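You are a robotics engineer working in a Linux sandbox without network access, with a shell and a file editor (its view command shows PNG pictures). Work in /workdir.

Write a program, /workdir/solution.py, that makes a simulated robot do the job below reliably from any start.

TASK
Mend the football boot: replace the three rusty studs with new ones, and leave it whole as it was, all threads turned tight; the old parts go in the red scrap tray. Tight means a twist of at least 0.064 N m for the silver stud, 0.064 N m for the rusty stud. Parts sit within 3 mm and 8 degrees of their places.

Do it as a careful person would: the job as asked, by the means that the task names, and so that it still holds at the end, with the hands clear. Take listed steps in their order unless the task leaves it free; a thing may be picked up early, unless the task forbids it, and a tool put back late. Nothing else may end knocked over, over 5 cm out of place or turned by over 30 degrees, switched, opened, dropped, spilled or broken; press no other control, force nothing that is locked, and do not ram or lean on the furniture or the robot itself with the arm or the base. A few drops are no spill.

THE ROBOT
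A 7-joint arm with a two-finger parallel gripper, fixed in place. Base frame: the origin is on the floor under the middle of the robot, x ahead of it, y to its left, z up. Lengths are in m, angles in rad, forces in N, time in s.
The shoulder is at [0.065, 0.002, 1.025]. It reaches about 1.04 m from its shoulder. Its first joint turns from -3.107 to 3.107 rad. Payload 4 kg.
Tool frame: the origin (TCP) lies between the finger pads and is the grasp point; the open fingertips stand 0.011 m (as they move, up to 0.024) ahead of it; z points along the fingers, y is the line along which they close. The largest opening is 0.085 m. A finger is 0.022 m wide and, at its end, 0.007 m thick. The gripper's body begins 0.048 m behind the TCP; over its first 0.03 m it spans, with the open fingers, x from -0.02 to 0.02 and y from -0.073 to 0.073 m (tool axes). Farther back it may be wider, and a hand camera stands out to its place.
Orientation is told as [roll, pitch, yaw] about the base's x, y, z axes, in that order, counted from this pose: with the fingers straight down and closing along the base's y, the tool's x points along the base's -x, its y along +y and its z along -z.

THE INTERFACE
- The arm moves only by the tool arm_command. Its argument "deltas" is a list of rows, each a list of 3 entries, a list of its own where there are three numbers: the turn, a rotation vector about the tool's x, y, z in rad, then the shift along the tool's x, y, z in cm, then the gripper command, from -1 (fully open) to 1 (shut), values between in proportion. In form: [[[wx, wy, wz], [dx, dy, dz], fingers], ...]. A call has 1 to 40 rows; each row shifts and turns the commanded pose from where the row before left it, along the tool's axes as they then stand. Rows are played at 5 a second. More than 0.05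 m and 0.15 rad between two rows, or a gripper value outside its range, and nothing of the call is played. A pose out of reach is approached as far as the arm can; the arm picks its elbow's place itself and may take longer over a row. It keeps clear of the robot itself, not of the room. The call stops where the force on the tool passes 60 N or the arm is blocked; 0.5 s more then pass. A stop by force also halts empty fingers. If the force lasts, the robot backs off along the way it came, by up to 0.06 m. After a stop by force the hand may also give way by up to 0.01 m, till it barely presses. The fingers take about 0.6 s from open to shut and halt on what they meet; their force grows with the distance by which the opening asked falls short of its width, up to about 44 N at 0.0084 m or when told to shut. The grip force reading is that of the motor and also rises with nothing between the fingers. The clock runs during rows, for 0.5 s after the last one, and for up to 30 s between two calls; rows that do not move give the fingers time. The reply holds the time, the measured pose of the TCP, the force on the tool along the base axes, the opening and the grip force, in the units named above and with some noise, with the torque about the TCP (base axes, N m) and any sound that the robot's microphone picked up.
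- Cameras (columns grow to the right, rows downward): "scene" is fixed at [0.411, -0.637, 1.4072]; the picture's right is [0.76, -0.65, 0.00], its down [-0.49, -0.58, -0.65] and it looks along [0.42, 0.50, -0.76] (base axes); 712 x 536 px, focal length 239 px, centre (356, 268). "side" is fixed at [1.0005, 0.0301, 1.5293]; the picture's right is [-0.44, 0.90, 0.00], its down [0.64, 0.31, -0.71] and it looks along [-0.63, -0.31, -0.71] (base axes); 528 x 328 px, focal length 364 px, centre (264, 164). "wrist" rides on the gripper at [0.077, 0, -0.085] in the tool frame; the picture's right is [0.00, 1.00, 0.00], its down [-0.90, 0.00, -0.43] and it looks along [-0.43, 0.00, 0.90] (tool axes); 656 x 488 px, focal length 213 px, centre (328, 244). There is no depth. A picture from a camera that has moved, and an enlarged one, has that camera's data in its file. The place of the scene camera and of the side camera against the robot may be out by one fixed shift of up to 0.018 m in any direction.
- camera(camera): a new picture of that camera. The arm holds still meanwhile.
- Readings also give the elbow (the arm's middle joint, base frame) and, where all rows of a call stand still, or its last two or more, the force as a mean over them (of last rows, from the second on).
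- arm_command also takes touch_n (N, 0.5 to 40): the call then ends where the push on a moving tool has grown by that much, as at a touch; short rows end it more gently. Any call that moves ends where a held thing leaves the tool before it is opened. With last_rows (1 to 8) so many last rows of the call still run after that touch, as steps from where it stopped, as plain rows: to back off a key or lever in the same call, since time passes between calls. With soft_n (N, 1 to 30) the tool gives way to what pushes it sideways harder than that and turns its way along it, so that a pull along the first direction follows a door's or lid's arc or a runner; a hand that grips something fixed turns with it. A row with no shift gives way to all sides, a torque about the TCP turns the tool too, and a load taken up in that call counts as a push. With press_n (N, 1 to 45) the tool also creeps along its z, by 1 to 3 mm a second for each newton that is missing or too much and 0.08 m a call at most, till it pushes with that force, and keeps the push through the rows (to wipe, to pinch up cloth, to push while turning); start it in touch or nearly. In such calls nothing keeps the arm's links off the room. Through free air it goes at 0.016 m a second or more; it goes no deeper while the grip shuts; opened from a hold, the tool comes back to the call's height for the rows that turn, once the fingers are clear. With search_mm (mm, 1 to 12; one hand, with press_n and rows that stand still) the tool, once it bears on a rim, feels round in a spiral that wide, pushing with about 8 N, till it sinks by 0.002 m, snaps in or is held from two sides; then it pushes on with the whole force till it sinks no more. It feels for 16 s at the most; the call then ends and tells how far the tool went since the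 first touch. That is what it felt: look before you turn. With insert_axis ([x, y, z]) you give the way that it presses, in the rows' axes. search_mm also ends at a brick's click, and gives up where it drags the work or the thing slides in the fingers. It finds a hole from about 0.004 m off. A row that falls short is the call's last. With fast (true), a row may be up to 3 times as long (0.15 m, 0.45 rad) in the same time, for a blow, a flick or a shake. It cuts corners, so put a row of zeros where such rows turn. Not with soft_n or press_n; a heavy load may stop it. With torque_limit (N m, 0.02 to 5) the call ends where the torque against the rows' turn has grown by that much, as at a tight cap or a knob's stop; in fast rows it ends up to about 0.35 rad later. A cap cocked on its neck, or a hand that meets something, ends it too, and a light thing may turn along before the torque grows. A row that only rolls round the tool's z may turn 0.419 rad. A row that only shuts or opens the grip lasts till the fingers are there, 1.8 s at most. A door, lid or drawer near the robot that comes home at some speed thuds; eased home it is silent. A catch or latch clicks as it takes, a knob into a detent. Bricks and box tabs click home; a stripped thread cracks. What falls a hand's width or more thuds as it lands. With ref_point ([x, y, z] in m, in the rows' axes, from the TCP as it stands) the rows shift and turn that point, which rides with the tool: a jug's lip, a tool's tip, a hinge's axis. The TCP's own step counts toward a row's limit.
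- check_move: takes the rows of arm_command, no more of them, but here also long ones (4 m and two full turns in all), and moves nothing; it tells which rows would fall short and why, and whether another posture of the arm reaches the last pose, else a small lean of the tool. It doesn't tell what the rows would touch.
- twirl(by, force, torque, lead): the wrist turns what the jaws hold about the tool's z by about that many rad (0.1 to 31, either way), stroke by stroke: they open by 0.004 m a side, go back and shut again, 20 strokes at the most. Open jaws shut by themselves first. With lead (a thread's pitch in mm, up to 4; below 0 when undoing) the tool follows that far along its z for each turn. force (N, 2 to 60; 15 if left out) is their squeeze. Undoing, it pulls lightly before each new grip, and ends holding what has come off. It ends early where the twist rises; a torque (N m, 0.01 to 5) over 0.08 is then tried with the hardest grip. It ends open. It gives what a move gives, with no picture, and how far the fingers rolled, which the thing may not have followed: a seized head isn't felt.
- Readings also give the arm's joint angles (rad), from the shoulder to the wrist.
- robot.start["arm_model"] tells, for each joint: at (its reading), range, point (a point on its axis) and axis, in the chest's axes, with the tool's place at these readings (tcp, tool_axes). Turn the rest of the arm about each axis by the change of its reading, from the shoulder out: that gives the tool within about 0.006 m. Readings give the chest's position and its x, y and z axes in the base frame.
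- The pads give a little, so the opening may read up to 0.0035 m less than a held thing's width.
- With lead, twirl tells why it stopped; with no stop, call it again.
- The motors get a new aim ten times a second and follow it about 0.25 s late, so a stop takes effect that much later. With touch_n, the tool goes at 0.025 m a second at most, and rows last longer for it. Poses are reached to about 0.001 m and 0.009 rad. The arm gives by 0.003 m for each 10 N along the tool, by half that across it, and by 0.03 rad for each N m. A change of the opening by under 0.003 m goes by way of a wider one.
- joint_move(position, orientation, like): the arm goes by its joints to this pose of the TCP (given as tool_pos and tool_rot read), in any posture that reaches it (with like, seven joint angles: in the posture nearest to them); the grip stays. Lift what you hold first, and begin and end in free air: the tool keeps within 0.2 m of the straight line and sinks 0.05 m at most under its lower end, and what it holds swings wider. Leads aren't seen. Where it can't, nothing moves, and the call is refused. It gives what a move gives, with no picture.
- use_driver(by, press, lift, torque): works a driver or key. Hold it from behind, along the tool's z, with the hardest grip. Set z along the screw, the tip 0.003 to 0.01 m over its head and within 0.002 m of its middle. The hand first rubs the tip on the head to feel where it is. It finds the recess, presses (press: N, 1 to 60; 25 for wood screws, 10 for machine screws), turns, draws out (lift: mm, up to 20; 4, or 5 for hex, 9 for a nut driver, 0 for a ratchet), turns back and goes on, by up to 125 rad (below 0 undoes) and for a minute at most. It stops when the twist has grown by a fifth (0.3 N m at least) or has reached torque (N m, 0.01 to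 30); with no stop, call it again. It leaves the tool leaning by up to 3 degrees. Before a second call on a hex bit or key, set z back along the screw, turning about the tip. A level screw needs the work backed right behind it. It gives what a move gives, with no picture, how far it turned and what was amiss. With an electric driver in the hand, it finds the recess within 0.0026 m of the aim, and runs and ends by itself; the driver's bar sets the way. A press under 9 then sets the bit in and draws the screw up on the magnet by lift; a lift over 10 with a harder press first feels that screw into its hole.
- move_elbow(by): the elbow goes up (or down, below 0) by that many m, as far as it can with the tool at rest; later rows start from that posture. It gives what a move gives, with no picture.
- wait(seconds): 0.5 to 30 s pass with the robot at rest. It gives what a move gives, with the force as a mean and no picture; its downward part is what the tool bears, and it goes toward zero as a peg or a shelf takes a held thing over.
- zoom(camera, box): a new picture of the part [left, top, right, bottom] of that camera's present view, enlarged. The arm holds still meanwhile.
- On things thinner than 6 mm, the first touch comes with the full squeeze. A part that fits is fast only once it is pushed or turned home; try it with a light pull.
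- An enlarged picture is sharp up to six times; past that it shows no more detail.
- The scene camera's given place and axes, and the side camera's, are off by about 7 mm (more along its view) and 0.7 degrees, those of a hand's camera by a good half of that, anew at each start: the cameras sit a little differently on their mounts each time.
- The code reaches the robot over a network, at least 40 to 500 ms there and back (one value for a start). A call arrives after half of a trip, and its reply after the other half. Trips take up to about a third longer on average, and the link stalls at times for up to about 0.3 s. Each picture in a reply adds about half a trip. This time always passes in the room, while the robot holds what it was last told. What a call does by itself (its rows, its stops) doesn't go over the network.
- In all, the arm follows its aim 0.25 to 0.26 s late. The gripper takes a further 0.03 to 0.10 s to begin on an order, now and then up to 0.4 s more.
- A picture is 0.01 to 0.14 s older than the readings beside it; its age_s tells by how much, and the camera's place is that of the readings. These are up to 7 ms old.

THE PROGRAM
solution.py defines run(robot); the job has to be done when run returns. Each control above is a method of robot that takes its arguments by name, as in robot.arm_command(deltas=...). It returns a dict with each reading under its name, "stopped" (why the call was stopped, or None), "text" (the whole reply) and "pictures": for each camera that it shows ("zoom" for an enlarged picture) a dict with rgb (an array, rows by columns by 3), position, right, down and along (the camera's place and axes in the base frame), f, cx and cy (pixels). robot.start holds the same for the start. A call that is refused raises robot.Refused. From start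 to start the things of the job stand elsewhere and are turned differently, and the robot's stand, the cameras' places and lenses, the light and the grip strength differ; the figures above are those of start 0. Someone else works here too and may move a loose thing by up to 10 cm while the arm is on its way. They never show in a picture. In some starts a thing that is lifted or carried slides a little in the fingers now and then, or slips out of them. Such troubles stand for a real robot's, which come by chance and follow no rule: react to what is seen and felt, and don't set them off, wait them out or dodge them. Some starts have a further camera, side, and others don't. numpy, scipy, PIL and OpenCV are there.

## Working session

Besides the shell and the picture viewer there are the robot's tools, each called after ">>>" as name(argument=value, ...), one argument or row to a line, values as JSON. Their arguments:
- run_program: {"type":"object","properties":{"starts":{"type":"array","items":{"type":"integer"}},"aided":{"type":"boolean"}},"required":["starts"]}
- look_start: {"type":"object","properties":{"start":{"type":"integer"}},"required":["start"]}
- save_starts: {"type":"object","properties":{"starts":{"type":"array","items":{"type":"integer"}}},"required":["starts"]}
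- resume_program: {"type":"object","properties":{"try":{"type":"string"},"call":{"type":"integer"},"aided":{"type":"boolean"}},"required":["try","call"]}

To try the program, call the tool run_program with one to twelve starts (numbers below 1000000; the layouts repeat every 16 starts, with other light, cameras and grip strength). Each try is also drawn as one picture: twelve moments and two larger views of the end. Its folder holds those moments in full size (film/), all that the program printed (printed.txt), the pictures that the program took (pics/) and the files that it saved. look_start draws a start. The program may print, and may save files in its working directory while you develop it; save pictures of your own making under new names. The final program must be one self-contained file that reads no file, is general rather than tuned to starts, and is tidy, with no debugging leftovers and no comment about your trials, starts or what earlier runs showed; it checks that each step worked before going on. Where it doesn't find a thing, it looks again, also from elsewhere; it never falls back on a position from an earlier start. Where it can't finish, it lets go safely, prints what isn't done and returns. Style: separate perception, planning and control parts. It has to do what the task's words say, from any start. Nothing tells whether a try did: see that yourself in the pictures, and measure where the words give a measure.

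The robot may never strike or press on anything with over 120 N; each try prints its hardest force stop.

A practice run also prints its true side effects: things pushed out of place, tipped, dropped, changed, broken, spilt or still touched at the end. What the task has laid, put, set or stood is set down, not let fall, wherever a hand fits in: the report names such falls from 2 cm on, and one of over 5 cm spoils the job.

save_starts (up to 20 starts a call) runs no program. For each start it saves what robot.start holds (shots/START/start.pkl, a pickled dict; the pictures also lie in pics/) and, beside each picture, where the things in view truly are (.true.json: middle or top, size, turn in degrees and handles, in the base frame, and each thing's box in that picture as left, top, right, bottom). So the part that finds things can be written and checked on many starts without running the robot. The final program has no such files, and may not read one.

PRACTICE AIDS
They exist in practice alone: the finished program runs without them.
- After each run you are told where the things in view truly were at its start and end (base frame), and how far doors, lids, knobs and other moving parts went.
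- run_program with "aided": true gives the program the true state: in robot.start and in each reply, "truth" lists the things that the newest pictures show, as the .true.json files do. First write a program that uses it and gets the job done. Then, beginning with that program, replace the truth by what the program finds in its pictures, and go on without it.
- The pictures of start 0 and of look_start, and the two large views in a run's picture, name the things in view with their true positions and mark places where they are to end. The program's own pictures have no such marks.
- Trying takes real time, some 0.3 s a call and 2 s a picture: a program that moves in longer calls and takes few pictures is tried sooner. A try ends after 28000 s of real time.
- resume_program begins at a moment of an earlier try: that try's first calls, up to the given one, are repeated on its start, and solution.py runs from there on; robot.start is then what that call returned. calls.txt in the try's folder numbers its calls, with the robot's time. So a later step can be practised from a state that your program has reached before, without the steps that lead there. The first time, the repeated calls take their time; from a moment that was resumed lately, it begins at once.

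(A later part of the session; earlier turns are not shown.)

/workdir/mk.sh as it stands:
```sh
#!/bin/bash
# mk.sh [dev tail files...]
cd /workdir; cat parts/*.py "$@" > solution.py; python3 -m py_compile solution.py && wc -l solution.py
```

>>> run_program(
  starts=[142,136,132,130],
  aided=true,
)

```text
start 142: the program ran to its end; ended at 246 s after 125 calls; force stops 0; side effects: boot stud1 is still touched; picture: runs/033_start142/film.png
truly, at the start (base frame, m): silver stud middle [0.3, -0.564, 0.766], turned -162.0 degrees; silver stud middle [0.425, -0.649, 0.766], turned 90.0 degrees; silver stud middle [0.344, -0.67, 0.766], turned -65.0 degrees; silver stud middle [0.51, -0.472, 0.887], turned -135.0 degrees; silver stud middle [0.614, -0.312, 0.887], turned -135.0 degrees; silver stud middle [0.643, -0.34, 0.887], turned -135.0 degrees; rusty stud middle [0.515, -0.397, 0.887], turned -135.0 degrees; rusty stud middle [0.558, -0.44, 0.887], turned -135.0 degrees; rusty stud middle [0.481, -0.443, 0.887], turned -135.0 degrees; scrap tray top [0.728, -0.198, 0.758], turned -135.0 degrees; football boot middle [0.562, -0.392, 0.817], turned -135.0 degrees
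truly, at the end (base frame, m): silver stud middle [0.3, -0.564, 0.766], turned -162.0 degrees; silver stud middle [0.422, -0.645, 0.831], turned 90.0 degrees; silver stud middle [0.443, -0.584, 0.766], turned -125.0 degrees; silver stud middle [0.51, -0.472, 0.887], turned -135.0 degrees; silver stud middle [0.614, -0.312, 0.887], turned -135.0 degrees; silver stud middle [0.643, -0.34, 0.887], turned -135.0 degrees; rusty stud middle [0.515, -0.397, 0.887], turned -135.0 degrees; rusty stud middle [0.558, -0.44, 0.887], turned -135.0 degrees; rusty stud middle [0.481, -0.443, 0.887], turned -135.0 degrees; scrap tray top [0.728, -0.198, 0.758], turned -135.0 degrees; black heel top piece middle [0.318, -0.753, 0.759], turned -45.0 degrees; left-foot cork filler middle [0.394, -0.827, 0.757], turned -45.0 degrees; orange heel lift middle [0.258, -0.807, 0.758], turned -45.0 degrees; cream heel lift middle [0.314, -0.863, 0.758], turned -45.0 degrees; blue shank middle [0.472, -0.907, 0.757], turned -45.0 degrees; left-foot parts board middle [0.331, -0.906, 0.747], turned -135.0 degrees
ready after 2
place: no test pose

start 136: the program ran to its end; ended at 489 s after 262 calls; force stops 0; side effects: none; picture: runs/033_start136/film.png
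truly, at the start (base frame, m): silver stud middle [0.356, -0.347, 0.766], turned 166.0 degrees; silver stud middle [0.462, -0.288, 0.766], turned 2.0 degrees; silver stud middle [0.349, -0.586, 0.766], turned 159.0 degrees; silver stud middle [0.439, -0.472, 0.887], turned -135.0 degrees; silver stud middle [0.544, -0.312, 0.887], turned -135.0 degrees; silver stud middle [0.572, -0.34, 0.887], turned -135.0 degrees; rusty stud middle [0.445, -0.397, 0.887], turned -135.0 degrees; rusty stud middle [0.488, -0.44, 0.887], turned -135.0 degrees; rusty stud middle [0.411, -0.443, 0.887], turned -135.0 degrees; scrap tray top [0.658, -0.198, 0.758], turned -135.0 degrees; football boot middle [0.491, -0.392, 0.817], turned -135.0 degrees; boot kit board middle [0.477, -0.378, 0.752], turned -135.0 degrees
truly, at the end (base frame, m): silver stud middle [0.407, -0.346, 0.764], turned 47.0 degrees; silver stud middle [0.276, -0.644, 0.764], turned -94.0 degrees; silver stud middle [0.188, -0.543, 0.766], turned -20.0 degrees; silver stud middle [0.439, -0.472, 0.887], turned -135.0 degrees; silver stud middle [0.544, -0.312, 0.887], turned -135.0 degrees; silver stud middle [0.572, -0.34, 0.887], turned -135.0 degrees; rusty stud middle [0.445, -0.397, 0.887], turned -135.0 degrees; rusty stud middle [0.488, -0.44, 0.887], turned -135.0 degrees; rusty stud middle [0.411, -0.443, 0.887], turned -135.0 degrees; scrap tray top [0.658, -0.198, 0.758], turned -135.0 degrees; football boot middle [0.491, -0.392, 0.817], turned -135.0 degrees; boot kit board middle [0.477, -0.378, 0.752], turned -135.0 degrees
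ready after 4
take: a stud is no longer where it was seen
place: a move was stopped: stopped in row 21: the held thing left the tool; the commanded pose is now the measured one
ready after 3

start 132: the program ran to its end; ended at 491 s after 246 calls; force stops 0; side effects: none; picture: runs/033_start132/film.png
truly, at the start (base frame, m): silver stud middle [0.474, -0.338, 0.766], turned 71.0 degrees; silver stud middle [0.383, -0.403, 0.766], turned 138.0 degrees; silver stud middle [0.325, -0.649, 0.766], turned 92.0 degrees; silver stud middle [0.474, -0.507, 0.887], turned -135.0 degrees; silver stud middle [0.579, -0.347, 0.887], turned -135.0 degrees; silver stud middle [0.607, -0.375, 0.887], turned -135.0 degrees; rusty stud middle [0.48, -0.432, 0.887], turned -135.0 degrees; rusty stud middle [0.523, -0.475, 0.887], turned -135.0 degrees; rusty stud middle [0.446, -0.479, 0.887], turned -135.0 degrees; scrap tray top [0.693, -0.233, 0.758], turned -135.0 degrees
truly, at the end (base frame, m): silver stud middle [0.474, -0.338, 0.766], turned 71.0 degrees; silver stud middle [0.335, -0.464, 0.766], turned 0.0 degrees; silver stud middle [0.378, -0.648, 0.766], turned -3.0 degrees; silver stud middle [0.474, -0.507, 0.887], turned -135.0 degrees; silver stud middle [0.579, -0.347, 0.887], turned -135.0 degrees; silver stud middle [0.607, -0.375, 0.887], turned -135.0 degrees; rusty stud middle [0.48, -0.432, 0.887], turned -135.0 degrees; rusty stud middle [0.523, -0.475, 0.887], turned -135.0 degrees; rusty stud middle [0.446, -0.479, 0.887], turned -135.0 degrees; scrap tray top [0.693, -0.233, 0.758], turned -135.0 degrees; football boot middle [0.527, -0.428, 0.817], turned -135.0 degrees; boot kit board middle [0.513, -0.414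, 0.752], turned -135.0 degrees
again: the stud has slipped out of the fingers
ready after 4
ready after 3

start 130: the program ran to its end; ended at 559 s after 300 calls; force stops 0; side effects: none; picture: runs/033_start130/film.png
truly, at the start (base frame, m): silver stud middle [0.744, 0.089, 0.766], turned -10.0 degrees; silver stud middle [0.64, -0.389, 0.752], turned -88.0 degrees; silver stud middle [0.498, -0.049, 0.766], turned 60.0 degrees; silver stud middle [0.644, -0.073, 0.887], turned -90.0 degrees; silver stud middle [0.605, 0.114, 0.887], turned -90.0 degrees; silver stud middle [0.645, 0.114, 0.887], turned -90.0 degrees; rusty stud middle [0.595, -0.016, 0.887], turned -90.0 degrees; rusty stud middle [0.656, -0.016, 0.887], turned -90.0 degrees; rusty stud middle [0.604, -0.073, 0.887], turned -90.0 degrees; scrap tray top [0.605, 0.275, 0.758], turned -90.0 degrees; football boot middle [0.625, 0.02, 0.817], turned -90.0 degrees; boot kit board middle [0.605, 0.02, 0.752], turned -90.0 degrees
truly, at the end (base frame, m): silver stud middle [0.676, -0.239, 0.766], turned -164.0 degrees; silver stud middle [0.554, -0.384, 0.749], turned 158.0 degrees; silver stud middle [0.676, -0.301, 0.766], turned 150.0 degrees; silver stud middle [0.644, -0.073, 0.887], turned -90.0 degrees; silver stud middle [0.605, 0.114, 0.887], turned -90.0 degrees; silver stud middle [0.645, 0.114, 0.887], turned -90.0 degrees; rusty stud middle [0.595, -0.016, 0.887], turned -90.0 degrees; rusty stud middle [0.656, -0.016, 0.887], turned -90.0 degrees; rusty stud middle [0.604, -0.073, 0.887], turned -90.0 degrees; scrap tray top [0.605, 0.275, 0.758], turned -90.0 degrees; football boot middle [0.625, 0.02, 0.817], turned -90.0 degrees; boot kit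 board middle [0.605, 0.02, 0.752], turned -90.0 degrees; red scrap tray middle [0.605, 0.275, 0.768], turned -90.0 degrees; black heel top piece middle [0.708, -0.407, 0.759], turned 0.0 degrees; left-foot cork filler middle [0.814, -0.406, 0.757], turned 0.0 degrees
take: a stud is no longer where it was seen
ready after 3
again: the hand touched something on its way to a stud
again: the stud has slipped out of the fingers
ready after 5
```

```bash
cd /workdir; for s in 142 136 132 130; do echo == $s; grep -E "^(PLACE|UNDER|RESULT|!! |  = (plan_grasp|plan_placement))" runs/033_start$s/log.txt | sed -e 's/ q \[[^]]*\]//; s/ spare.*//' | cut -c1-110; done
```

```text
== 142
  = plan_grasp  lean 0.28 held [-1.3, 0.0, 26.3] clear 30 step 3
PLACE 1.0 -0.3
UNDER [([250.6, 25.3, -116.9], 39)] 1
  = plan_grasp  lean 0.10 held [-2.8, -0.0, 25.5] clear 22 step -1
  = plan_placement ('upright', [442.0, -583.1, 753.9], np.float64(3.14)) 0.3s
  = plan_grasp  lean 0.00 held [-0.0, 0.0, 23.5] clear 30 step 28
  = plan_placement ('upright', [442.0, -583.1, 753.9], np.float64(2.09)) 0.0s
RESULT True 1
  = plan_grasp  lean 0.06 held [-0.3, 0.0, 23.5] clear 29 step 26
== 136
  = plan_grasp  lean 0.00 held [0.0, 0.0, 23.5] clear 30 step 14
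PLACE 1.0 -0.3
UNDER [([261.3, 24.4, -117.8], 110)] 1
  = plan_grasp  lean 0.15 held [1.6, -0.0, 20.3] clear 30 step 6
  = plan_placement ('lying', [315.7, -612.2, 754.8], np.float64(0.26)) 0.1s
  = plan_grasp  lean 0.19 held [4.6, -0.0, 21.4] clear 30 step 6
  = plan_placement ('lying', [315.7, -612.2, 754.8], np.float64(2.62)) 0.1s
  = plan_grasp  lean 0.90 held [-0.1, 0.0, 25.5] clear 30 step 7
  = plan_placement ('upright', [315.7, -612.2, 754.8], np.float64(3.4)) 0.1s
  = plan_grasp  lean 0.00 held [0.0, 0.0, 23.5] clear 30 step 9
  = plan_placement ('upright', [315.7, -612.2, 754.8], np.float64(2.09)) 0.0s
RESULT True 3
  = plan_grasp  lean 0.00 held [0.0, 0.0, 23.5] clear 11 step 16
!! pick_up a stud is no longer where it was seen
  = plan_grasp  lean 0.06 held [0.3, -0.0, 23.5] clear 11 step 11
PLACE 1.0 -0.3
UNDER [] 1
  = plan_grasp  lean 0.00 held [-10.7, 0.0, 18.9] clear 7 step 15
  = plan_placement ('lying', [188.0, -542.2, 754.8], np.float64(3.14)) 0.5s
  = plan_grasp  lean 0.90 held [-0.1, -0.0, 25.5] clear 19 step 21
  = plan_placement ('upright', [188.0, -542.2, 754.8], np.float64(0.79)) 0.0s
  = plan_grasp  lean 0.00 held [0.0, 0.0, 23.5] clear 30 step 11
  = plan_placement ('upright', [188.0, -542.2, 754.8], np.float64(1.83)) 0.0s
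RESULT True 2
== 132
  = plan_grasp  lean 0.00 held [-6.0, 0.0, 23.5] clear 30 step 2
PLACE 1.0 -0.4
UNDER [([254.6, 17.9, -118.5], 90)] 1
  = plan_grasp END lean 0.00 held [-6.0, -6.0, 18.5] clear 30 step -1
  = plan_placement ('lying', [378.6, -647.8, 754.5], np.float64(1.83)) 0.0s
  = plan_grasp  lean 0.90 held [-3.1, -0.0, 22.5] clear 30 step 13
!! measure_hold the stud has slipped out of the fingers
!! pick_up the stud has slipped out of the fingers
UNDER [([263.5, 42.7, -118.5], 90)] 1
  = plan_grasp  lean 0.90 held [-0.1, 0.0, 25.5] clear 30 step 8
  = plan_placement ('upright', [378.6, -647.8, 754.5], np.float64(0.26)) 0.3s
  = plan_grasp  lean 0.00 held [0.0, 0.0, 23.5] clear 30 step 28
  = plan_placement ('upright', [378.6, -647.8, 754.5], np.float64(2.09)) 0.0s
RESULT True 3
  = plan_grasp  lean 0.00 held [0.0, 0.0, 23.5] clear 11 step 25
PLACE 1.0 -0.4
UNDER [([226.1, 22.5, -117.5], 110)] 1
  = plan_grasp  lean 0.10 held [-1.5, -0.0, 20.6] clear 5 step -1
  = plan_placement ('lying', [307.6, -492.4, 754.5], np.float64(1.05)) 0.4s
  = plan_grasp  lean 0.90 held [-0.1, 0.0, 25.5] clear 26 step 24
  = plan_placement ('upright', [335.9, -464.0, 754.5], np.float64(6.02)) 0.0s
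  = plan_grasp  lean 0.00 held [0.0, 0.0, 23.5] clear 27 step 46
  = plan_placement ('upright', [335.9, -464.0, 754.5], np.float64(2.09)) 0.0s
RESULT True 2
== 130
  = plan_grasp  lean 0.00 held [0.0, 0.0, 23.5] clear 30 step 8
!! pick_up a stud is no longer where it was seen
  = plan_grasp  lean 0.00 held [0.0, -0.0, 23.5] clear 11 step 17
PLACE 1.0 -0.3
UNDER [([254.5, 19.5, -118.5], 90)] 1
  = plan_grasp END lean 0.10 held [-6.0, -6.0, 20.0] clear 30 step 2
  = plan_placement ('lying', [655.5, -259.5, 754.5], np.float64(2.62)) 0.0s
  = plan_grasp  lean 0.90 held [-3.1, 0.0, 25.5] clear 30 step 7
  = plan_placement ('upright', [675.5, -299.4, 754.5], np.float64(4.45)) 0.1s
  = plan_grasp  lean 0.00 held [0.0, 0.0, 23.5] clear 30 step 13
  = plan_placement ('upright', [675.5, -299.4, 754.5], np.float64(2.62)) 0.0s
RESULT True 2
  = plan_grasp  lean 0.20 held [-0.9, 0.0, 26.4] clear 6 step -5
PLACE 1.0 -0.3
UNDER [([210.5, 14.7, -117.5], 38)] 1
  = plan_grasp  lean 0.70 held [-6.2, -0.0, 23.5] clear 30 step -2
!! pick_up the hand touched something on its way to a stud
UNDER [([210.5, 14.7, -117.5], 38)] 1
  = plan_grasp ASKEW lean 0.40 held [-5.0, -2.1, 26.8] clear 4 step 3
!! measure_hold the stud has slipped out of the fingers
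!! pick_up the stud has slipped out of the fingers
UNDER [([203.6, 58.7, -117.5], 110)] 1
  = plan_grasp  lean 0.21 held [4.6, 0.0, 18.2] clear 14 step 44
  = plan_placement ('lying', [675.4, -199.4, 754.5], np.float64(4.19)) 0.1s
  = plan_grasp  lean 0.90 held [-0.1, 0.0, 25.5] clear 20 step 20
  = plan_placement ('upright', [675.5, -239.4, 754.5], np.float64(4.19)) 0.1s
  = plan_grasp  lean 0.00 held [0.0, 0.0, 23.5] clear 18 step 25
  = plan_placement ('upright', [675.5, -239.4, 754.5], np.float64(2.88)) 0.0s
RESULT True 4
```

```bash
cd /workdir && ./mk.sh && awk 'length>105' solution.py; grep -niE "truth|trial|debug|pickle|open\(['\"]|start [0-9]|run [0-9]" solution.py; diff v/solution_030.py solution.py; cp solution.py v/solution_034.py && rm -rf v/parts_034 && cp -r parts v/parts_034
```

```text
2233 solution.py
575a576,588
> def other_patches(plain, tint, seeds):
>     """The patches of a plain area whose colour, taken as a whole, is not quite that of the
>     patch with most of the seeds."""
>     labels, count = ndimage.label(ndimage.binary_opening(plain, iterations=2))
>     patches = sorted((labels == k + 1 for k in range(count)), key=lambda patch: -patch[seeds].sum())
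>     colours = [np.median(tint[patch], axis=0) for patch in patches]
>     other = np.zeros_like(plain)
>     for patch, colour in zip(patches, colours):
>         if np.linalg.norm(colour - colours[0]) > 0.06:
>             other |= ndimage.binary_dilation(patch, iterations=2)
>     return other & plain
> 
> 
591c604,605
<         step = ~without_specks(~without_specks(seen & (other | sharp), 30), 300)
---
>         marked = without_specks(seen & (other | sharp), 30)
>         step = ~without_specks(~(marked | other_patches(seen & ~marked, tint, beside)), 300)
1235c1249
<         cost += 0.12 * np.clip(6 - gap, 0, 6) + 0.7 * np.clip(2 - gap, 0, 30)
---
>         cost += 0.12 * np.clip(6 - gap, 0, 6) + 0.7 * np.clip(2 - gap, 0, 30) * (1 + len(failed))
```

>>> run_program(
  starts=[148,149,150,151,152,153,154,155,156,157,158,159],
)

```text
start 148: the program ran to its end; ended at 1739 s after 465 calls; force stops 0; side effects: none; picture: runs/034_start148/film.png
truly, at the start (base frame, m): silver stud middle [0.474, -0.338, 0.766], turned 71.0 degrees; silver stud middle [0.383, -0.403, 0.766], turned 138.0 degrees; silver stud middle [0.325, -0.649, 0.766], turned 92.0 degrees; silver stud middle [0.474, -0.507, 0.887], turned -135.0 degrees; silver stud middle [0.579, -0.347, 0.887], turned -135.0 degrees; silver stud middle [0.607, -0.375, 0.887], turned -135.0 degrees; rusty stud middle [0.48, -0.432, 0.887], turned -135.0 degrees; rusty stud middle [0.523, -0.475, 0.887], turned -135.0 degrees; rusty stud middle [0.446, -0.479, 0.887], turned -135.0 degrees; scrap tray top [0.693, -0.233, 0.758], turned -135.0 degrees
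truly, at the end (base frame, m): silver stud middle [0.511, -0.46, 0.887], turned -90.0 degrees; silver stud middle [0.472, -0.413, 0.887], turned -12.0 degrees; silver stud middle [0.434, -0.457, 0.887], turned 75.0 degrees; silver stud middle [0.46, -0.487, 0.887], turned -139.0 degrees; silver stud middle [0.577, -0.337, 0.887], turned -137.0 degrees; silver stud middle [0.603, -0.367, 0.887], turned -138.0 degrees; rusty stud middle [0.694, -0.233, 0.77], turned 77.0 degrees; rusty stud middle [0.715, -0.21, 0.77], turned -123.0 degrees; rusty stud middle [0.671, -0.255, 0.77], turned -62.0 degrees; scrap tray top [0.693, -0.234, 0.758], turned -135.0 degrees; football boot middle [0.519, -0.413, 0.817], turned -140.0 degrees; boot kit board middle [0.513, -0.414, 0.752], turned -135.0 degrees; red scrap tray middle [0.693, -0.234, 0.768], turned -135.0 degrees
fetch: a stud is no longer where it was seen
The boot is mended.

start 149: the program ran to its end; ended at 1694 s after 427 calls; force stops 0; side effects: none; picture: runs/034_start149/film.png
truly, at the start (base frame, m): silver stud middle [0.409, -0.474, 0.766], turned 8.0 degrees; silver stud middle [0.132, -0.704, 0.749], turned 136.0 degrees; silver stud middle [0.178, -0.395, 0.766], turned -79.0 degrees; silver stud middle [0.298, -0.472, 0.887], turned -135.0 degrees; silver stud middle [0.402, -0.312, 0.887], turned -135.0 degrees; silver stud middle [0.431, -0.34, 0.887], turned -135.0 degrees; rusty stud middle [0.303, -0.397, 0.887], turned -135.0 degrees; rusty stud middle [0.346, -0.44, 0.887], turned -135.0 degrees; rusty stud middle [0.269, -0.443, 0.887], turned -135.0 degrees; scrap tray top [0.516, -0.198, 0.758], turned -135.0 degrees; football boot middle [0.35, -0.392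, 0.817], turned -135.0 degrees; boot kit board middle [0.336, -0.378, 0.752], turned -135.0 degrees
truly, at the end (base frame, m): silver stud middle [0.335, -0.425, 0.887], turned -9.0 degrees; silver stud middle [0.295, -0.379, 0.887], turned -180.0 degrees; silver stud middle [0.258, -0.423, 0.887], turned -68.0 degrees; silver stud middle [0.284, -0.453, 0.887], turned -137.0 degrees; silver stud middle [0.4, -0.302, 0.887], turned -138.0 degrees; silver stud middle [0.427, -0.332, 0.887], turned -137.0 degrees; rusty stud middle [0.519, -0.198, 0.77], turned 150.0 degrees; rusty stud middle [0.495, -0.22, 0.77], turned -178.0 degrees; rusty stud middle [0.541, -0.175, 0.77], turned -150.0 degrees; scrap tray top [0.516, -0.198, 0.758], turned -135.0 degrees; football boot middle [0.342, -0.378, 0.817], turned -139.0 degrees; boot kit board middle [0.336, -0.378, 0.752], turned -135.0 degrees; red scrap tray middle [0.516, -0.198, 0.768], turned -135.0 degrees
The boot is mended.

start 150: the program ran to its end; ended at 1690 s after 436 calls; force stops 0; side effects: none; picture: runs/034_start150/film.png
truly, at the start (base frame, m): silver stud middle [0.697, 0.167, 0.752], turned -86.0 degrees; silver stud middle [0.689, 0.112, 0.749], turned 21.0 degrees; silver stud middle [0.496, 0.439, 0.766], turned 63.0 degrees; silver stud middle [0.472, 0.368, 0.887], turned -45.0 degrees; silver stud middle [0.312, 0.473, 0.887], turned -45.0 degrees; silver stud middle [0.34, 0.501, 0.887], turned -45.0 degrees; rusty stud middle [0.397, 0.374, 0.887], turned -45.0 degrees; rusty stud middle [0.44, 0.417, 0.887], turned -45.0 degrees; rusty stud middle [0.443, 0.34, 0.887], turned -45.0 degrees; scrap tray top [0.198, 0.587, 0.758], turned -45.0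 degrees; football boot middle [0.392, 0.421, 0.817], turned -45.0 degrees; boot kit board middle [0.378, 0.407, 0.752], turned -45.0 degrees; red scrap tray middle [0.198, 0.587, 0.768], turned -45.0 degrees
truly, at the end (base frame, m): silver stud middle [0.425, 0.327, 0.887], turned -30.0 degrees; silver stud middle [0.381, 0.365, 0.887], turned 47.0 degrees; silver stud middle [0.427, 0.405, 0.887], turned 61.0 degrees; silver stud middle [0.455, 0.354, 0.887], turned -48.0 degrees; silver stud middle [0.303, 0.469, 0.887], turned -47.0 degrees; silver stud middle [0.333, 0.495, 0.887], turned -47.0 degrees; rusty stud middle [0.199, 0.587, 0.77], turned -156.0 degrees; rusty stud middle [0.176, 0.609, 0.77], turned -117.0 degrees; rusty stud middle [0.221, 0.564, 0.77], turned -96.0 degrees; scrap tray top [0.198, 0.587, 0.758], turned -45.0 degrees; football boot middle [0.38, 0.411, 0.817], turned -49.0 degrees; boot kit board middle [0.378, 0.407, 0.752], turned -45.0 degrees; red scrap tray middle [0.198, 0.587, 0.768], turned -45.0 degrees
set in: the stud has missed its socket
The boot is mended.

start 151: the program ran to its end; ended at 1667 s after 384 calls; force stops 0; side effects: none; picture: runs/034_start151/film.png
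truly, at the start (base frame, m): silver stud middle [0.293, -0.482, 0.766], turned -35.0 degrees; silver stud middle [0.315, -0.514, 0.766], turned 164.0 degrees; silver stud middle [0.295, -0.549, 0.766], turned 163.0 degrees; silver stud middle [0.474, -0.507, 0.887], turned -135.0 degrees; silver stud middle [0.579, -0.347, 0.887], turned -135.0 degrees; silver stud middle [0.607, -0.375, 0.887], turned -135.0 degrees; rusty stud middle [0.48, -0.432, 0.887], turned -135.0 degrees; rusty stud middle [0.523, -0.475, 0.887], turned -135.0 degrees; rusty stud middle [0.446, -0.479, 0.887], turned -135.0 degrees; scrap tray top [0.693, -0.233, 0.758], turned -135.0 degrees
truly, at the end (base frame, m): silver stud middle [0.436, -0.46, 0.887], turned -21.0 degrees; silver stud middle [0.513, -0.462, 0.887], turned -151.0 degrees; silver stud middle [0.473, -0.416, 0.887], turned -166.0 degrees; silver stud middle [0.462, -0.49, 0.887], turned -138.0 degrees; silver stud middle [0.578, -0.338, 0.887], turned -137.0 degrees; silver stud middle [0.604, -0.368, 0.887], turned -136.0 degrees; rusty stud middle [0.695, -0.234, 0.77], turned -119.0 degrees; rusty stud middle [0.717, -0.211, 0.77], turned -93.0 degrees; rusty stud middle [0.673, -0.256, 0.77], turned -61.0 degrees; scrap tray top [0.693, -0.234, 0.758], turned -135.0 degrees; football boot middle [0.52, -0.415, 0.817], turned -139.0 degrees; boot kit board middle [0.513, -0.414, 0.752], turned -135.0 degrees; red scrap tray middle [0.693, -0.234, 0.768], turned -135.0 degrees
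The boot is mended.

start 152: the program ran to its end; ended at 1594 s after 370 calls; force stops 0; side effects: none; picture: runs/034_start152/film.png
truly, at the start (base frame, m): silver stud middle [0.356, -0.347, 0.766], turned 166.0 degrees; silver stud middle [0.462, -0.288, 0.766], turned 2.0 degrees; silver stud middle [0.349, -0.586, 0.766], turned 159.0 degrees; silver stud middle [0.439, -0.472, 0.887], turned -135.0 degrees; silver stud middle [0.544, -0.312, 0.887], turned -135.0 degrees; silver stud middle [0.572, -0.34, 0.887], turned -135.0 degrees; rusty stud middle [0.445, -0.397, 0.887], turned -135.0 degrees; rusty stud middle [0.488, -0.44, 0.887], turned -135.0 degrees; rusty stud middle [0.411, -0.443, 0.887], turned -135.0 degrees; scrap tray top [0.658, -0.198, 0.758], turned -135.0 degrees
truly, at the end (base frame, m): silver stud middle [0.477, -0.427, 0.887], turned -60.0 degrees; silver stud middle [0.4, -0.425, 0.887], turned -158.0 degrees; silver stud middle [0.437, -0.381, 0.887], turned 175.0 degrees; silver stud middle [0.426, -0.455, 0.887], turned -138.0 degrees; silver stud middle [0.542, -0.303, 0.887], turned -139.0 degrees; silver stud middle [0.568, -0.333, 0.887], turned -139.0 degrees; rusty stud middle [0.659, -0.198, 0.77], turned 97.0 degrees; rusty stud middle [0.636, -0.221, 0.77], turned -68.0 degrees; rusty stud middle [0.681, -0.175, 0.77], turned 161.0 degrees; scrap tray top [0.658, -0.198, 0.758], turned -135.0 degrees; football boot middle [0.484, -0.38, 0.817], turned -139.0 degrees; boot kit board middle [0.477, -0.378, 0.752], turned -135.0 degrees; red scrap tray middle [0.658, -0.198, 0.768], turned -135.0 degrees
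The boot is mended.

start 153: the program ran to its end; ended at 1628 s after 388 calls; force stops 0; side effects: none; picture: runs/034_start153/film.png
truly, at the start (base frame, m): silver stud middle [0.409, -0.663, 0.766], turned -38.0 degrees; silver stud middle [0.25, -0.707, 0.752], turned -66.0 degrees; silver stud middle [0.196, -0.624, 0.752], turned 150.0 degrees; silver stud middle [0.474, -0.507, 0.887], turned -135.0 degrees; silver stud middle [0.579, -0.347, 0.887], turned -135.0 degrees; silver stud middle [0.607, -0.375, 0.887], turned -135.0 degrees; rusty stud middle [0.48, -0.432, 0.887], turned -135.0 degrees; rusty stud middle [0.523, -0.475, 0.887], turned -135.0 degrees; rusty stud middle [0.446, -0.479, 0.887], turned -135.0 degrees; scrap tray top [0.693, -0.233, 0.758], turned -135.0 degrees
truly, at the end (base frame, m): silver stud middle [0.435, -0.459, 0.887], turned -23.0 degrees; silver stud middle [0.473, -0.415, 0.887], turned -3.0 degrees; silver stud middle [0.513, -0.461, 0.887], turned -121.0 degrees; silver stud middle [0.462, -0.49, 0.887], turned -137.0 degrees; silver stud middle [0.577, -0.338, 0.887], turned -139.0 degrees; silver stud middle [0.604, -0.368, 0.887], turned -139.0 degrees; rusty stud middle [0.695, -0.233, 0.77], turned -105.0 degrees; rusty stud middle [0.716, -0.21, 0.77], turned -106.0 degrees; rusty stud middle [0.671, -0.256, 0.77], turned -60.0 degrees; scrap tray top [0.693, -0.234, 0.758], turned -135.0 degrees; football boot middle [0.519, -0.414, 0.817], turned -139.0 degrees; boot kit board middle [0.513, -0.414, 0.752], turned -135.0 degrees; red scrap tray middle [0.693, -0.234, 0.768], turned -135.0 degrees
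set in: a move was stopped: stopped in row 10: the held thing left the tool; the commanded pose is now the measured one
The boot is mended.

start 154: the program ran to its end; ended at 1632 s after 385 calls; force stops 0; side effects: none; picture: runs/034_start154/film.png
truly, at the start (base frame, m): silver stud middle [0.291, -0.562, 0.766], turned -62.0 degrees; silver stud middle [0.588, -0.496, 0.766], turned -77.0 degrees; silver stud middle [0.278, -0.498, 0.766], turned -163.0 degrees; silver stud middle [0.439, -0.542, 0.887], turned -135.0 degrees; silver stud middle [0.544, -0.383, 0.887], turned -135.0 degrees; silver stud middle [0.572, -0.411, 0.887], turned -135.0 degrees; rusty stud middle [0.445, -0.467, 0.887], turned -135.0 degrees; rusty stud middle [0.488, -0.511, 0.887], turned -135.0 degrees; rusty stud middle [0.411, -0.514, 0.887], turned -135.0 degrees; scrap tray top [0.658, -0.269, 0.758], turned -135.0 degrees
truly, at the end (base frame, m): silver stud middle [0.4, -0.496, 0.887], turned -34.0 degrees; silver stud middle [0.477, -0.498, 0.887], turned -77.0 degrees; silver stud middle [0.437, -0.452, 0.887], turned -149.0 degrees; silver stud middle [0.426, -0.526, 0.887], turned -137.0 degrees; silver stud middle [0.542, -0.374, 0.887], turned -139.0 degrees; silver stud middle [0.568, -0.404, 0.887], turned -139.0 degrees; rusty stud middle [0.658, -0.269, 0.77], turned -135.0 degrees; rusty stud middle [0.68, -0.246, 0.77], turned -101.0 degrees; rusty stud middle [0.635, -0.291, 0.77], turned -57.0 degrees; scrap tray top [0.658, -0.269, 0.758], turned -135.0 degrees; football boot middle [0.484, -0.451, 0.817], turned -139.0 degrees; boot kit board middle [0.477, -0.449, 0.752], turned -135.0 degrees; red scrap tray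 middle [0.658, -0.269, 0.768], turned -135.0 degrees
The boot is mended.

start 155: the program ran to its end; ended at 1664 s after 377 calls; force stops 0; side effects: none; picture: runs/034_start155/film.png
truly, at the start (base frame, m): silver stud middle [0.38, -0.58, 0.766], turned -135.0 degrees; silver stud middle [0.438, -0.304, 0.766], turned 47.0 degrees; silver stud middle [0.224, -0.603, 0.752], turned -85.0 degrees; silver stud middle [0.474, -0.436, 0.887], turned -135.0 degrees; silver stud middle [0.579, -0.276, 0.887], turned -135.0 degrees; silver stud middle [0.607, -0.305, 0.887], turned -135.0 degrees; rusty stud middle [0.48, -0.361, 0.887], turned -135.0 degrees; rusty stud middle [0.523, -0.404, 0.887], turned -135.0 degrees; rusty stud middle [0.446, -0.408, 0.887], turned -135.0 degrees; scrap tray top [0.693, -0.163, 0.758], turned -135.0 degrees; football boot middle [0.527, -0.357, 0.817], turned -135.0 degrees; boot kit board middle [0.513, -0.343, 0.752], turned -135.0 degrees; red scrap tray middle [0.693, -0.163, 0.768], turned -135.0 degrees
truly, at the end (base frame, m): silver stud middle [0.434, -0.387, 0.887], turned -121.0 degrees; silver stud middle [0.511, -0.389, 0.887], turned -74.0 degrees; silver stud middle [0.471, -0.343, 0.887], turned -3.0 degrees; silver stud middle [0.46, -0.417, 0.887], turned -139.0 degrees; silver stud middle [0.577, -0.266, 0.887], turned -138.0 degrees; silver stud middle [0.603, -0.297, 0.887], turned -138.0 degrees; rusty stud middle [0.694, -0.164, 0.77], turned 82.0 degrees; rusty stud middle [0.715, -0.141, 0.77], turned -92.0 degrees; rusty stud middle [0.671, -0.185, 0.77], turned 153.0 degrees; scrap tray top [0.693, -0.163, 0.758], turned -135.0 degrees; football boot middle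 [0.518, -0.342, 0.817], turned -139.0 degrees; boot kit board middle [0.513, -0.343, 0.752], turned -135.0 degrees; red scrap tray middle [0.693, -0.163, 0.768], turned -135.0 degrees
set in: the stud has missed its socket
The boot is mended.

start 156: the program ran to its end; ended at 1618 s after 359 calls; force stops 0; side effects: none; picture: runs/034_start156/film.png
truly, at the start (base frame, m): silver stud middle [0.342, -0.225, 0.766], turned -154.0 degrees; silver stud middle [0.146, -0.438, 0.766], turned 56.0 degrees; silver stud middle [0.208, -0.624, 0.766], turned -7.0 degrees; silver stud middle [0.333, -0.436, 0.887], turned -135.0 degrees; silver stud middle [0.438, -0.276, 0.887], turned -135.0 degrees; silver stud middle [0.466, -0.305, 0.887], turned -135.0 degrees; rusty stud middle [0.339, -0.361, 0.887], turned -135.0 degrees; rusty stud middle [0.382, -0.404, 0.887], turned -135.0 degrees; rusty stud middle [0.305, -0.408, 0.887], turned -135.0 degrees; scrap tray top [0.45, -0.475, 0.758], turned -136.0 degrees; football boot middle [0.385, -0.357, 0.817], turned -135.0 degrees
truly, at the end (base frame, m): silver stud middle [0.369, -0.389, 0.887], turned 148.0 degrees; silver stud middle [0.33, -0.342, 0.887], turned 88.0 degrees; silver stud middle [0.292, -0.386, 0.887], turned 3.0 degrees; silver stud middle [0.318, -0.417, 0.887], turned -138.0 degrees; silver stud middle [0.436, -0.266, 0.887], turned -139.0 degrees; silver stud middle [0.461, -0.297, 0.887], turned -140.0 degrees; rusty stud middle [0.437, -0.463, 0.77], turned 117.0 degrees; rusty stud middle [0.426, -0.499, 0.77], turned 2.0 degrees; rusty stud middle [0.473, -0.453, 0.77], turned -151.0 degrees; scrap tray top [0.45, -0.475, 0.758], turned -136.0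 degrees; football boot middle [0.377, -0.342, 0.817], turned -140.0 degrees; boot kit board middle [0.371, -0.343, 0.752], turned -135.0 degrees; red scrap tray middle [0.45, -0.475, 0.768], turned -136.0 degrees
The boot is mended.

start 157: the program ran to its end; ended at 1621 s after 365 calls; force stops 0; side effects: none; picture: runs/034_start157/film.png
truly, at the start (base frame, m): silver stud middle [0.382, -0.473, 0.766], turned -83.0 degrees; silver stud middle [0.276, -0.568, 0.766], turned 17.0 degrees; silver stud middle [0.263, -0.67, 0.766], turned -154.0 degrees; silver stud middle [0.474, -0.578, 0.887], turned -135.0 degrees; silver stud middle [0.579, -0.418, 0.887], turned -135.0 degrees; silver stud middle [0.607, -0.446, 0.887], turned -135.0 degrees; rusty stud middle [0.48, -0.503, 0.887], turned -135.0 degrees; rusty stud middle [0.523, -0.546, 0.887], turned -135.0 degrees; rusty stud middle [0.446, -0.549, 0.887], turned -135.0 degrees; scrap tray top [0.693, -0.304, 0.758], turned -135.0 degrees
truly, at the end (base frame, m): silver stud middle [0.508, -0.527, 0.887], turned -30.0 degrees; silver stud middle [0.431, -0.523, 0.887], turned 33.0 degrees; silver stud middle [0.469, -0.48, 0.887], turned 162.0 degrees; silver stud middle [0.456, -0.554, 0.887], turned -138.0 degrees; silver stud middle [0.576, -0.405, 0.887], turned -140.0 degrees; silver stud middle [0.602, -0.436, 0.887], turned -138.0 degrees; rusty stud middle [0.693, -0.305, 0.77], turned -156.0 degrees; rusty stud middle [0.717, -0.281, 0.77], turned -90.0 degrees; rusty stud middle [0.671, -0.326, 0.77], turned -79.0 degrees; scrap tray top [0.693, -0.304, 0.758], turned -135.0 degrees; football boot middle [0.516, -0.48, 0.817], turned -141.0 degrees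; boot kit board middle [0.513, -0.485, 0.752], turned -135.0 degrees; red scrap tray middle [0.693, -0.304, 0.768], turned -135.0 degrees
The boot is mended.

start 158: the program ran to its end; ended at 1727 s after 435 calls; force stops 0; side effects: none; picture: runs/034_start158/film.png
truly, at the start (base frame, m): silver stud middle [0.3, -0.564, 0.766], turned -162.0 degrees; silver stud middle [0.425, -0.649, 0.766], turned 90.0 degrees; silver stud middle [0.344, -0.67, 0.766], turned -65.0 degrees; silver stud middle [0.51, -0.472, 0.887], turned -135.0 degrees; silver stud middle [0.614, -0.312, 0.887], turned -135.0 degrees; silver stud middle [0.643, -0.34, 0.887], turned -135.0 degrees; rusty stud middle [0.515, -0.397, 0.887], turned -135.0 degrees; rusty stud middle [0.558, -0.44, 0.887], turned -135.0 degrees; rusty stud middle [0.481, -0.443, 0.887], turned -135.0 degrees; scrap tray top [0.728, -0.198, 0.758], turned -135.0 degrees; football boot middle [0.562, -0.392, 0.817], turned -135.0 degrees
truly, at the end (base frame, m): silver stud middle [0.47, -0.423, 0.887], turned -25.0 degrees; silver stud middle [0.548, -0.426, 0.887], turned 108.0 degrees; silver stud middle [0.508, -0.379, 0.887], turned -10.0 degrees; silver stud middle [0.496, -0.454, 0.887], turned -138.0 degrees; silver stud middle [0.613, -0.302, 0.887], turned -138.0 degrees; silver stud middle [0.639, -0.333, 0.887], turned -139.0 degrees; rusty stud middle [0.729, -0.198, 0.77], turned -122.0 degrees; rusty stud middle [0.707, -0.22, 0.77], turned -112.0 degrees; rusty stud middle [0.753, -0.175, 0.77], turned -59.0 degrees; scrap tray top [0.728, -0.198, 0.758], turned -135.0 degrees; football boot middle [0.555, -0.379, 0.817], turned -139.0 degrees; boot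 kit board middle [0.548, -0.378, 0.752], turned -135.0 degrees; red scrap tray middle [0.728, -0.198, 0.768], turned -135.0 degrees
fetch: a stud is no longer where it was seen
fetch: the hand touched something on its way to a stud
The boot is mended.

start 159: the program ran to its end; ended at 1701 s after 391 calls; force stops 0; side effects: none; picture: runs/034_start159/film.png
truly, at the start (base frame, m): silver stud middle [0.35, -0.306, 0.766], turned 178.0 degrees; silver stud middle [0.419, -0.513, 0.766], turned -56.0 degrees; silver stud middle [0.225, -0.455, 0.766], turned -161.0 degrees; silver stud middle [0.474, -0.366, 0.887], turned -135.0 degrees; silver stud middle [0.579, -0.206, 0.887], turned -135.0 degrees; silver stud middle [0.607, -0.234, 0.887], turned -135.0 degrees; rusty stud middle [0.48, -0.291, 0.887], turned -135.0 degrees; rusty stud middle [0.523, -0.334, 0.887], turned -135.0 degrees; rusty stud middle [0.446, -0.337, 0.887], turned -135.0 degrees; scrap tray top [0.693, -0.092, 0.758], turned -135.0 degrees; football boot middle [0.527, -0.286, 0.817], turned -135.0 degrees; boot kit board middle [0.513, -0.272, 0.752], turned -135.0 degrees; red scrap tray middle [0.693, -0.092, 0.768], turned -135.0 degrees
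truly, at the end (base frame, m): silver stud middle [0.512, -0.32, 0.887], turned -62.0 degrees; silver stud middle [0.435, -0.318, 0.887], turned -36.0 degrees; silver stud middle [0.472, -0.274, 0.887], turned -72.0 degrees; silver stud middle [0.461, -0.348, 0.887], turned -137.0 degrees; silver stud middle [0.577, -0.196, 0.887], turned -137.0 degrees; silver stud middle [0.603, -0.227, 0.887], turned -137.0 degrees; rusty stud middle [0.693, -0.093, 0.77], turned 120.0 degrees; rusty stud middle [0.716, -0.07, 0.77], turned 142.0 degrees; rusty stud middle [0.668, -0.114, 0.77], turned 166.0 degrees; scrap tray top [0.693, -0.092, 0.758], turned -135.0 degrees; football boot middle [0.519, -0.273, 0.817], turned -139.0 degrees; boot kit board middle [0.513, -0.272, 0.752], turned -135.0 degrees; red scrap tray middle [0.693, -0.092, 0.768], turned -135.0 degrees
The boot is mended.
```

```bash
cd /workdir && cmp solution.py v/solution_034.py && echo same && wc -l solution.py && ls runs | tail -20
```

```text
same
2233 solution.py
032_start130
032_start132
032_start136
032_start142
033_start130
033_start132
033_start136
033_start142
034_start148
034_start149
034_start150
034_start151
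034_start152
034_start153
034_start154
034_start155
034_start156
034_start157
034_start158
034_start159
```

>>> run_program(
  starts=[144,145,146,147],
  aided=false,
)

```text
start 144: the program ran to its end; ended at 1589 s after 370 calls; force stops 0; side effects: none; picture: runs/035_start144/film.png
truly, at the start (base frame, m): silver stud middle [0.374, -0.445, 0.766], turned 108.0 degrees; silver stud middle [0.619, -0.475, 0.766], turned -112.0 degrees; silver stud middle [0.416, -0.664, 0.766], turned 81.0 degrees; silver stud middle [0.474, -0.507, 0.887], turned -135.0 degrees; silver stud middle [0.579, -0.347, 0.887], turned -135.0 degrees; silver stud middle [0.607, -0.375, 0.887], turned -135.0 degrees; rusty stud middle [0.48, -0.432, 0.887], turned -135.0 degrees; rusty stud middle [0.523, -0.475, 0.887], turned -135.0 degrees; rusty stud middle [0.446, -0.479, 0.887], turned -135.0 degrees; scrap tray top [0.693, -0.233, 0.758], turned -135.0 degrees; football boot middle [0.527, -0.428, 0.817], turned -135.0 degrees
truly, at the end (base frame, m): silver stud middle [0.51, -0.459, 0.887], turned -118.0 degrees; silver stud middle [0.471, -0.412, 0.887], turned -109.0 degrees; silver stud middle [0.433, -0.456, 0.887], turned 98.0 degrees; silver stud middle [0.459, -0.486, 0.887], turned -139.0 degrees; silver stud middle [0.577, -0.336, 0.887], turned -138.0 degrees; silver stud middle [0.603, -0.367, 0.887], turned -140.0 degrees; rusty stud middle [0.694, -0.233, 0.77], turned -119.0 degrees; rusty stud middle [0.717, -0.21, 0.77], turned -107.0 degrees; rusty stud middle [0.67, -0.254, 0.77], turned -55.0 degrees; scrap tray top [0.693, -0.234, 0.758], turned -135.0 degrees; football boot middle [0.518, -0.412, 0.817], turned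 -140.0 degrees; boot kit board middle [0.513, -0.414, 0.752], turned -135.0 degrees; red scrap tray middle [0.693, -0.234, 0.768], turned -135.0 degrees
The boot is mended.

start 145: the program ran to its end; ended at 1647 s after 351 calls; force stops 0; side effects: none; picture: runs/035_start145/film.png
truly, at the start (base frame, m): silver stud middle [0.141, -0.636, 0.752], turned -165.0 degrees; silver stud middle [0.196, -0.647, 0.766], turned 128.0 degrees; silver stud middle [0.317, -0.563, 0.766], turned 121.0 degrees; silver stud middle [0.368, -0.472, 0.887], turned -135.0 degrees; silver stud middle [0.473, -0.312, 0.887], turned -135.0 degrees; silver stud middle [0.501, -0.34, 0.887], turned -135.0 degrees; rusty stud middle [0.374, -0.397, 0.887], turned -135.0 degrees; rusty stud middle [0.417, -0.44, 0.887], turned -135.0 degrees; rusty stud middle [0.34, -0.443, 0.887], turned -135.0 degrees; scrap tray top [0.587, -0.198, 0.758], turned -135.0 degrees; football boot middle [0.421, -0.392, 0.817], turned -135.0 degrees; boot kit board middle [0.407, -0.378, 0.752], turned -135.0 degrees
truly, at the end (base frame, m): silver stud middle [0.367, -0.379, 0.887], turned -89.0 degrees; silver stud middle [0.329, -0.423, 0.887], turned 73.0 degrees; silver stud middle [0.406, -0.425, 0.887], turned 139.0 degrees; silver stud middle [0.355, -0.453, 0.887], turned -138.0 degrees; silver stud middle [0.472, -0.302, 0.887], turned -139.0 degrees; silver stud middle [0.498, -0.332, 0.887], turned -139.0 degrees; rusty stud middle [0.589, -0.198, 0.77], turned 121.0 degrees; rusty stud middle [0.611, -0.176, 0.77], turned 160.0 degrees; rusty stud middle [0.565, -0.22, 0.77], turned 178.0 degrees; scrap tray top [0.587, -0.198, 0.758], turned -135.0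 degrees; football boot middle [0.413, -0.378, 0.817], turned -139.0 degrees; boot kit board middle [0.407, -0.378, 0.752], turned -135.0 degrees; red scrap tray middle [0.587, -0.198, 0.768], turned -135.0 degrees
The boot is mended.

start 146: the program ran to its end; ended at 1656 s after 380 calls; force stops 0; side effects: none; picture: runs/035_start146/film.png
truly, at the start (base frame, m): silver stud middle [0.744, 0.089, 0.766], turned -10.0 degrees; silver stud middle [0.64, -0.389, 0.752], turned -88.0 degrees; silver stud middle [0.498, -0.049, 0.766], turned 60.0 degrees; silver stud middle [0.644, -0.073, 0.887], turned -90.0 degrees; silver stud middle [0.605, 0.114, 0.887], turned -90.0 degrees; silver stud middle [0.645, 0.114, 0.887], turned -90.0 degrees; rusty stud middle [0.595, -0.016, 0.887], turned -90.0 degrees; rusty stud middle [0.656, -0.016, 0.887], turned -90.0 degrees; rusty stud middle [0.604, -0.073, 0.887], turned -90.0 degrees; scrap tray top [0.605, 0.275, 0.758], turned -90.0 degrees; red scrap tray middle [0.605, 0.275, 0.768], turned -90.0 degrees
truly, at the end (base frame, m): silver stud middle [0.641, -0.013, 0.887], turned 19.0 degrees; silver stud middle [0.58, -0.01, 0.887], turned -75.0 degrees; silver stud middle [0.586, -0.067, 0.887], turned -178.0 degrees; silver stud middle [0.626, -0.07, 0.887], turned -92.0 degrees; silver stud middle [0.598, 0.119, 0.887], turned -91.0 degrees; silver stud middle [0.637, 0.117, 0.887], turned -91.0 degrees; rusty stud middle [0.606, 0.276, 0.77], turned 155.0 degrees; rusty stud middle [0.606, 0.308, 0.77], turned -179.0 degrees; rusty stud middle [0.606, 0.244, 0.77], turned -154.0 degrees; scrap tray top [0.605, 0.275, 0.758], turned -90.0 degrees; football boot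 middle [0.612, 0.024, 0.817], turned -93.0 degrees; boot kit board middle [0.605, 0.02, 0.752], turned -90.0 degrees; red scrap tray middle [0.605, 0.275, 0.768], turned -90.0 degrees
The boot is mended.

start 147: the program ran to its end; ended at 1544 s after 362 calls; force stops 0; side effects: none; picture: runs/035_start147/film.png
truly, at the start (base frame, m): silver stud middle [0.16, -0.534, 0.752], turned 11.0 degrees; silver stud middle [0.351, -0.543, 0.766], turned 47.0 degrees; silver stud middle [0.442, -0.507, 0.766], turned -22.0 degrees; silver stud middle [0.439, -0.401, 0.887], turned -135.0 degrees; silver stud middle [0.544, -0.241, 0.887], turned -135.0 degrees; silver stud middle [0.572, -0.269, 0.887], turned -135.0 degrees; rusty stud middle [0.445, -0.326, 0.887], turned -135.0 degrees; rusty stud middle [0.488, -0.369, 0.887], turned -135.0 degrees; rusty stud middle [0.411, -0.373, 0.887], turned -135.0 degrees; scrap tray top [0.658, -0.127, 0.758], turned -135.0 degrees
truly, at the end (base frame, m): silver stud middle [0.438, -0.312, 0.887], turned 97.0 degrees; silver stud middle [0.401, -0.357, 0.887], turned 62.0 degrees; silver stud middle [0.479, -0.358, 0.887], turned -5.0 degrees; silver stud middle [0.428, -0.387, 0.887], turned -137.0 degrees; silver stud middle [0.542, -0.233, 0.887], turned -137.0 degrees; silver stud middle [0.568, -0.263, 0.887], turned -137.0 degrees; rusty stud middle [0.659, -0.127, 0.77], turned 106.0 degrees; rusty stud middle [0.68, -0.104, 0.77], turned 142.0 degrees; rusty stud middle [0.637, -0.15, 0.77], turned 172.0 degrees; scrap tray top [0.658, -0.127, 0.758], turned -135.0 degrees; football boot middle [0.485, -0.311, 0.817], turned -138.0 degrees; boot kit board middle [0.477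, -0.308, 0.752], turned -135.0 degrees; red scrap tray middle [0.658, -0.127, 0.768], turned -135.0 degrees
The boot is mended.
```

```bash
cd /workdir && cmp solution.py v/solution_034.py && echo same; for s in 144 145 146 147; do echo "== $s"; cat runs/035_start$s/printed.txt; ls runs/035_start$s; done; for s in 148 149 150 151 152 153 154 155 156 157 158 159; do echo "== $s"; cat runs/034_start$s/printed.txt; done
```

```text
same
== 144
The boot is mended.
calls.txt
film
film.png
pics
printed.txt
solution.py
== 145
The boot is mended.
calls.txt
film
film.png
pics
printed.txt
solution.py
== 146
The boot is mended.
calls.txt
film
film.png
pics
printed.txt
solution.py
== 147
The boot is mended.
calls.txt
film
film.png
pics
printed.txt
solution.py
== 148
fetch: a stud is no longer where it was seen
The boot is mended.
== 149
The boot is mended.
== 150
set in: the stud has missed its socket
The boot is mended.
== 151
The boot is mended.
== 152
The boot is mended.
== 153
set in: a move was stopped: stopped in row 10: the held thing left the tool; the commanded pose is now the measured one
The boot is mended.
== 154
The boot is mended.
== 155
set in: the stud has missed its socket
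The boot is mended.
== 156
The boot is mended.
== 157
The boot is mended.
== 158
fetch: a stud is no longer where it was seen
fetch: the hand touched something on its way to a stud
The boot is mended.
== 159
The boot is mended.
```

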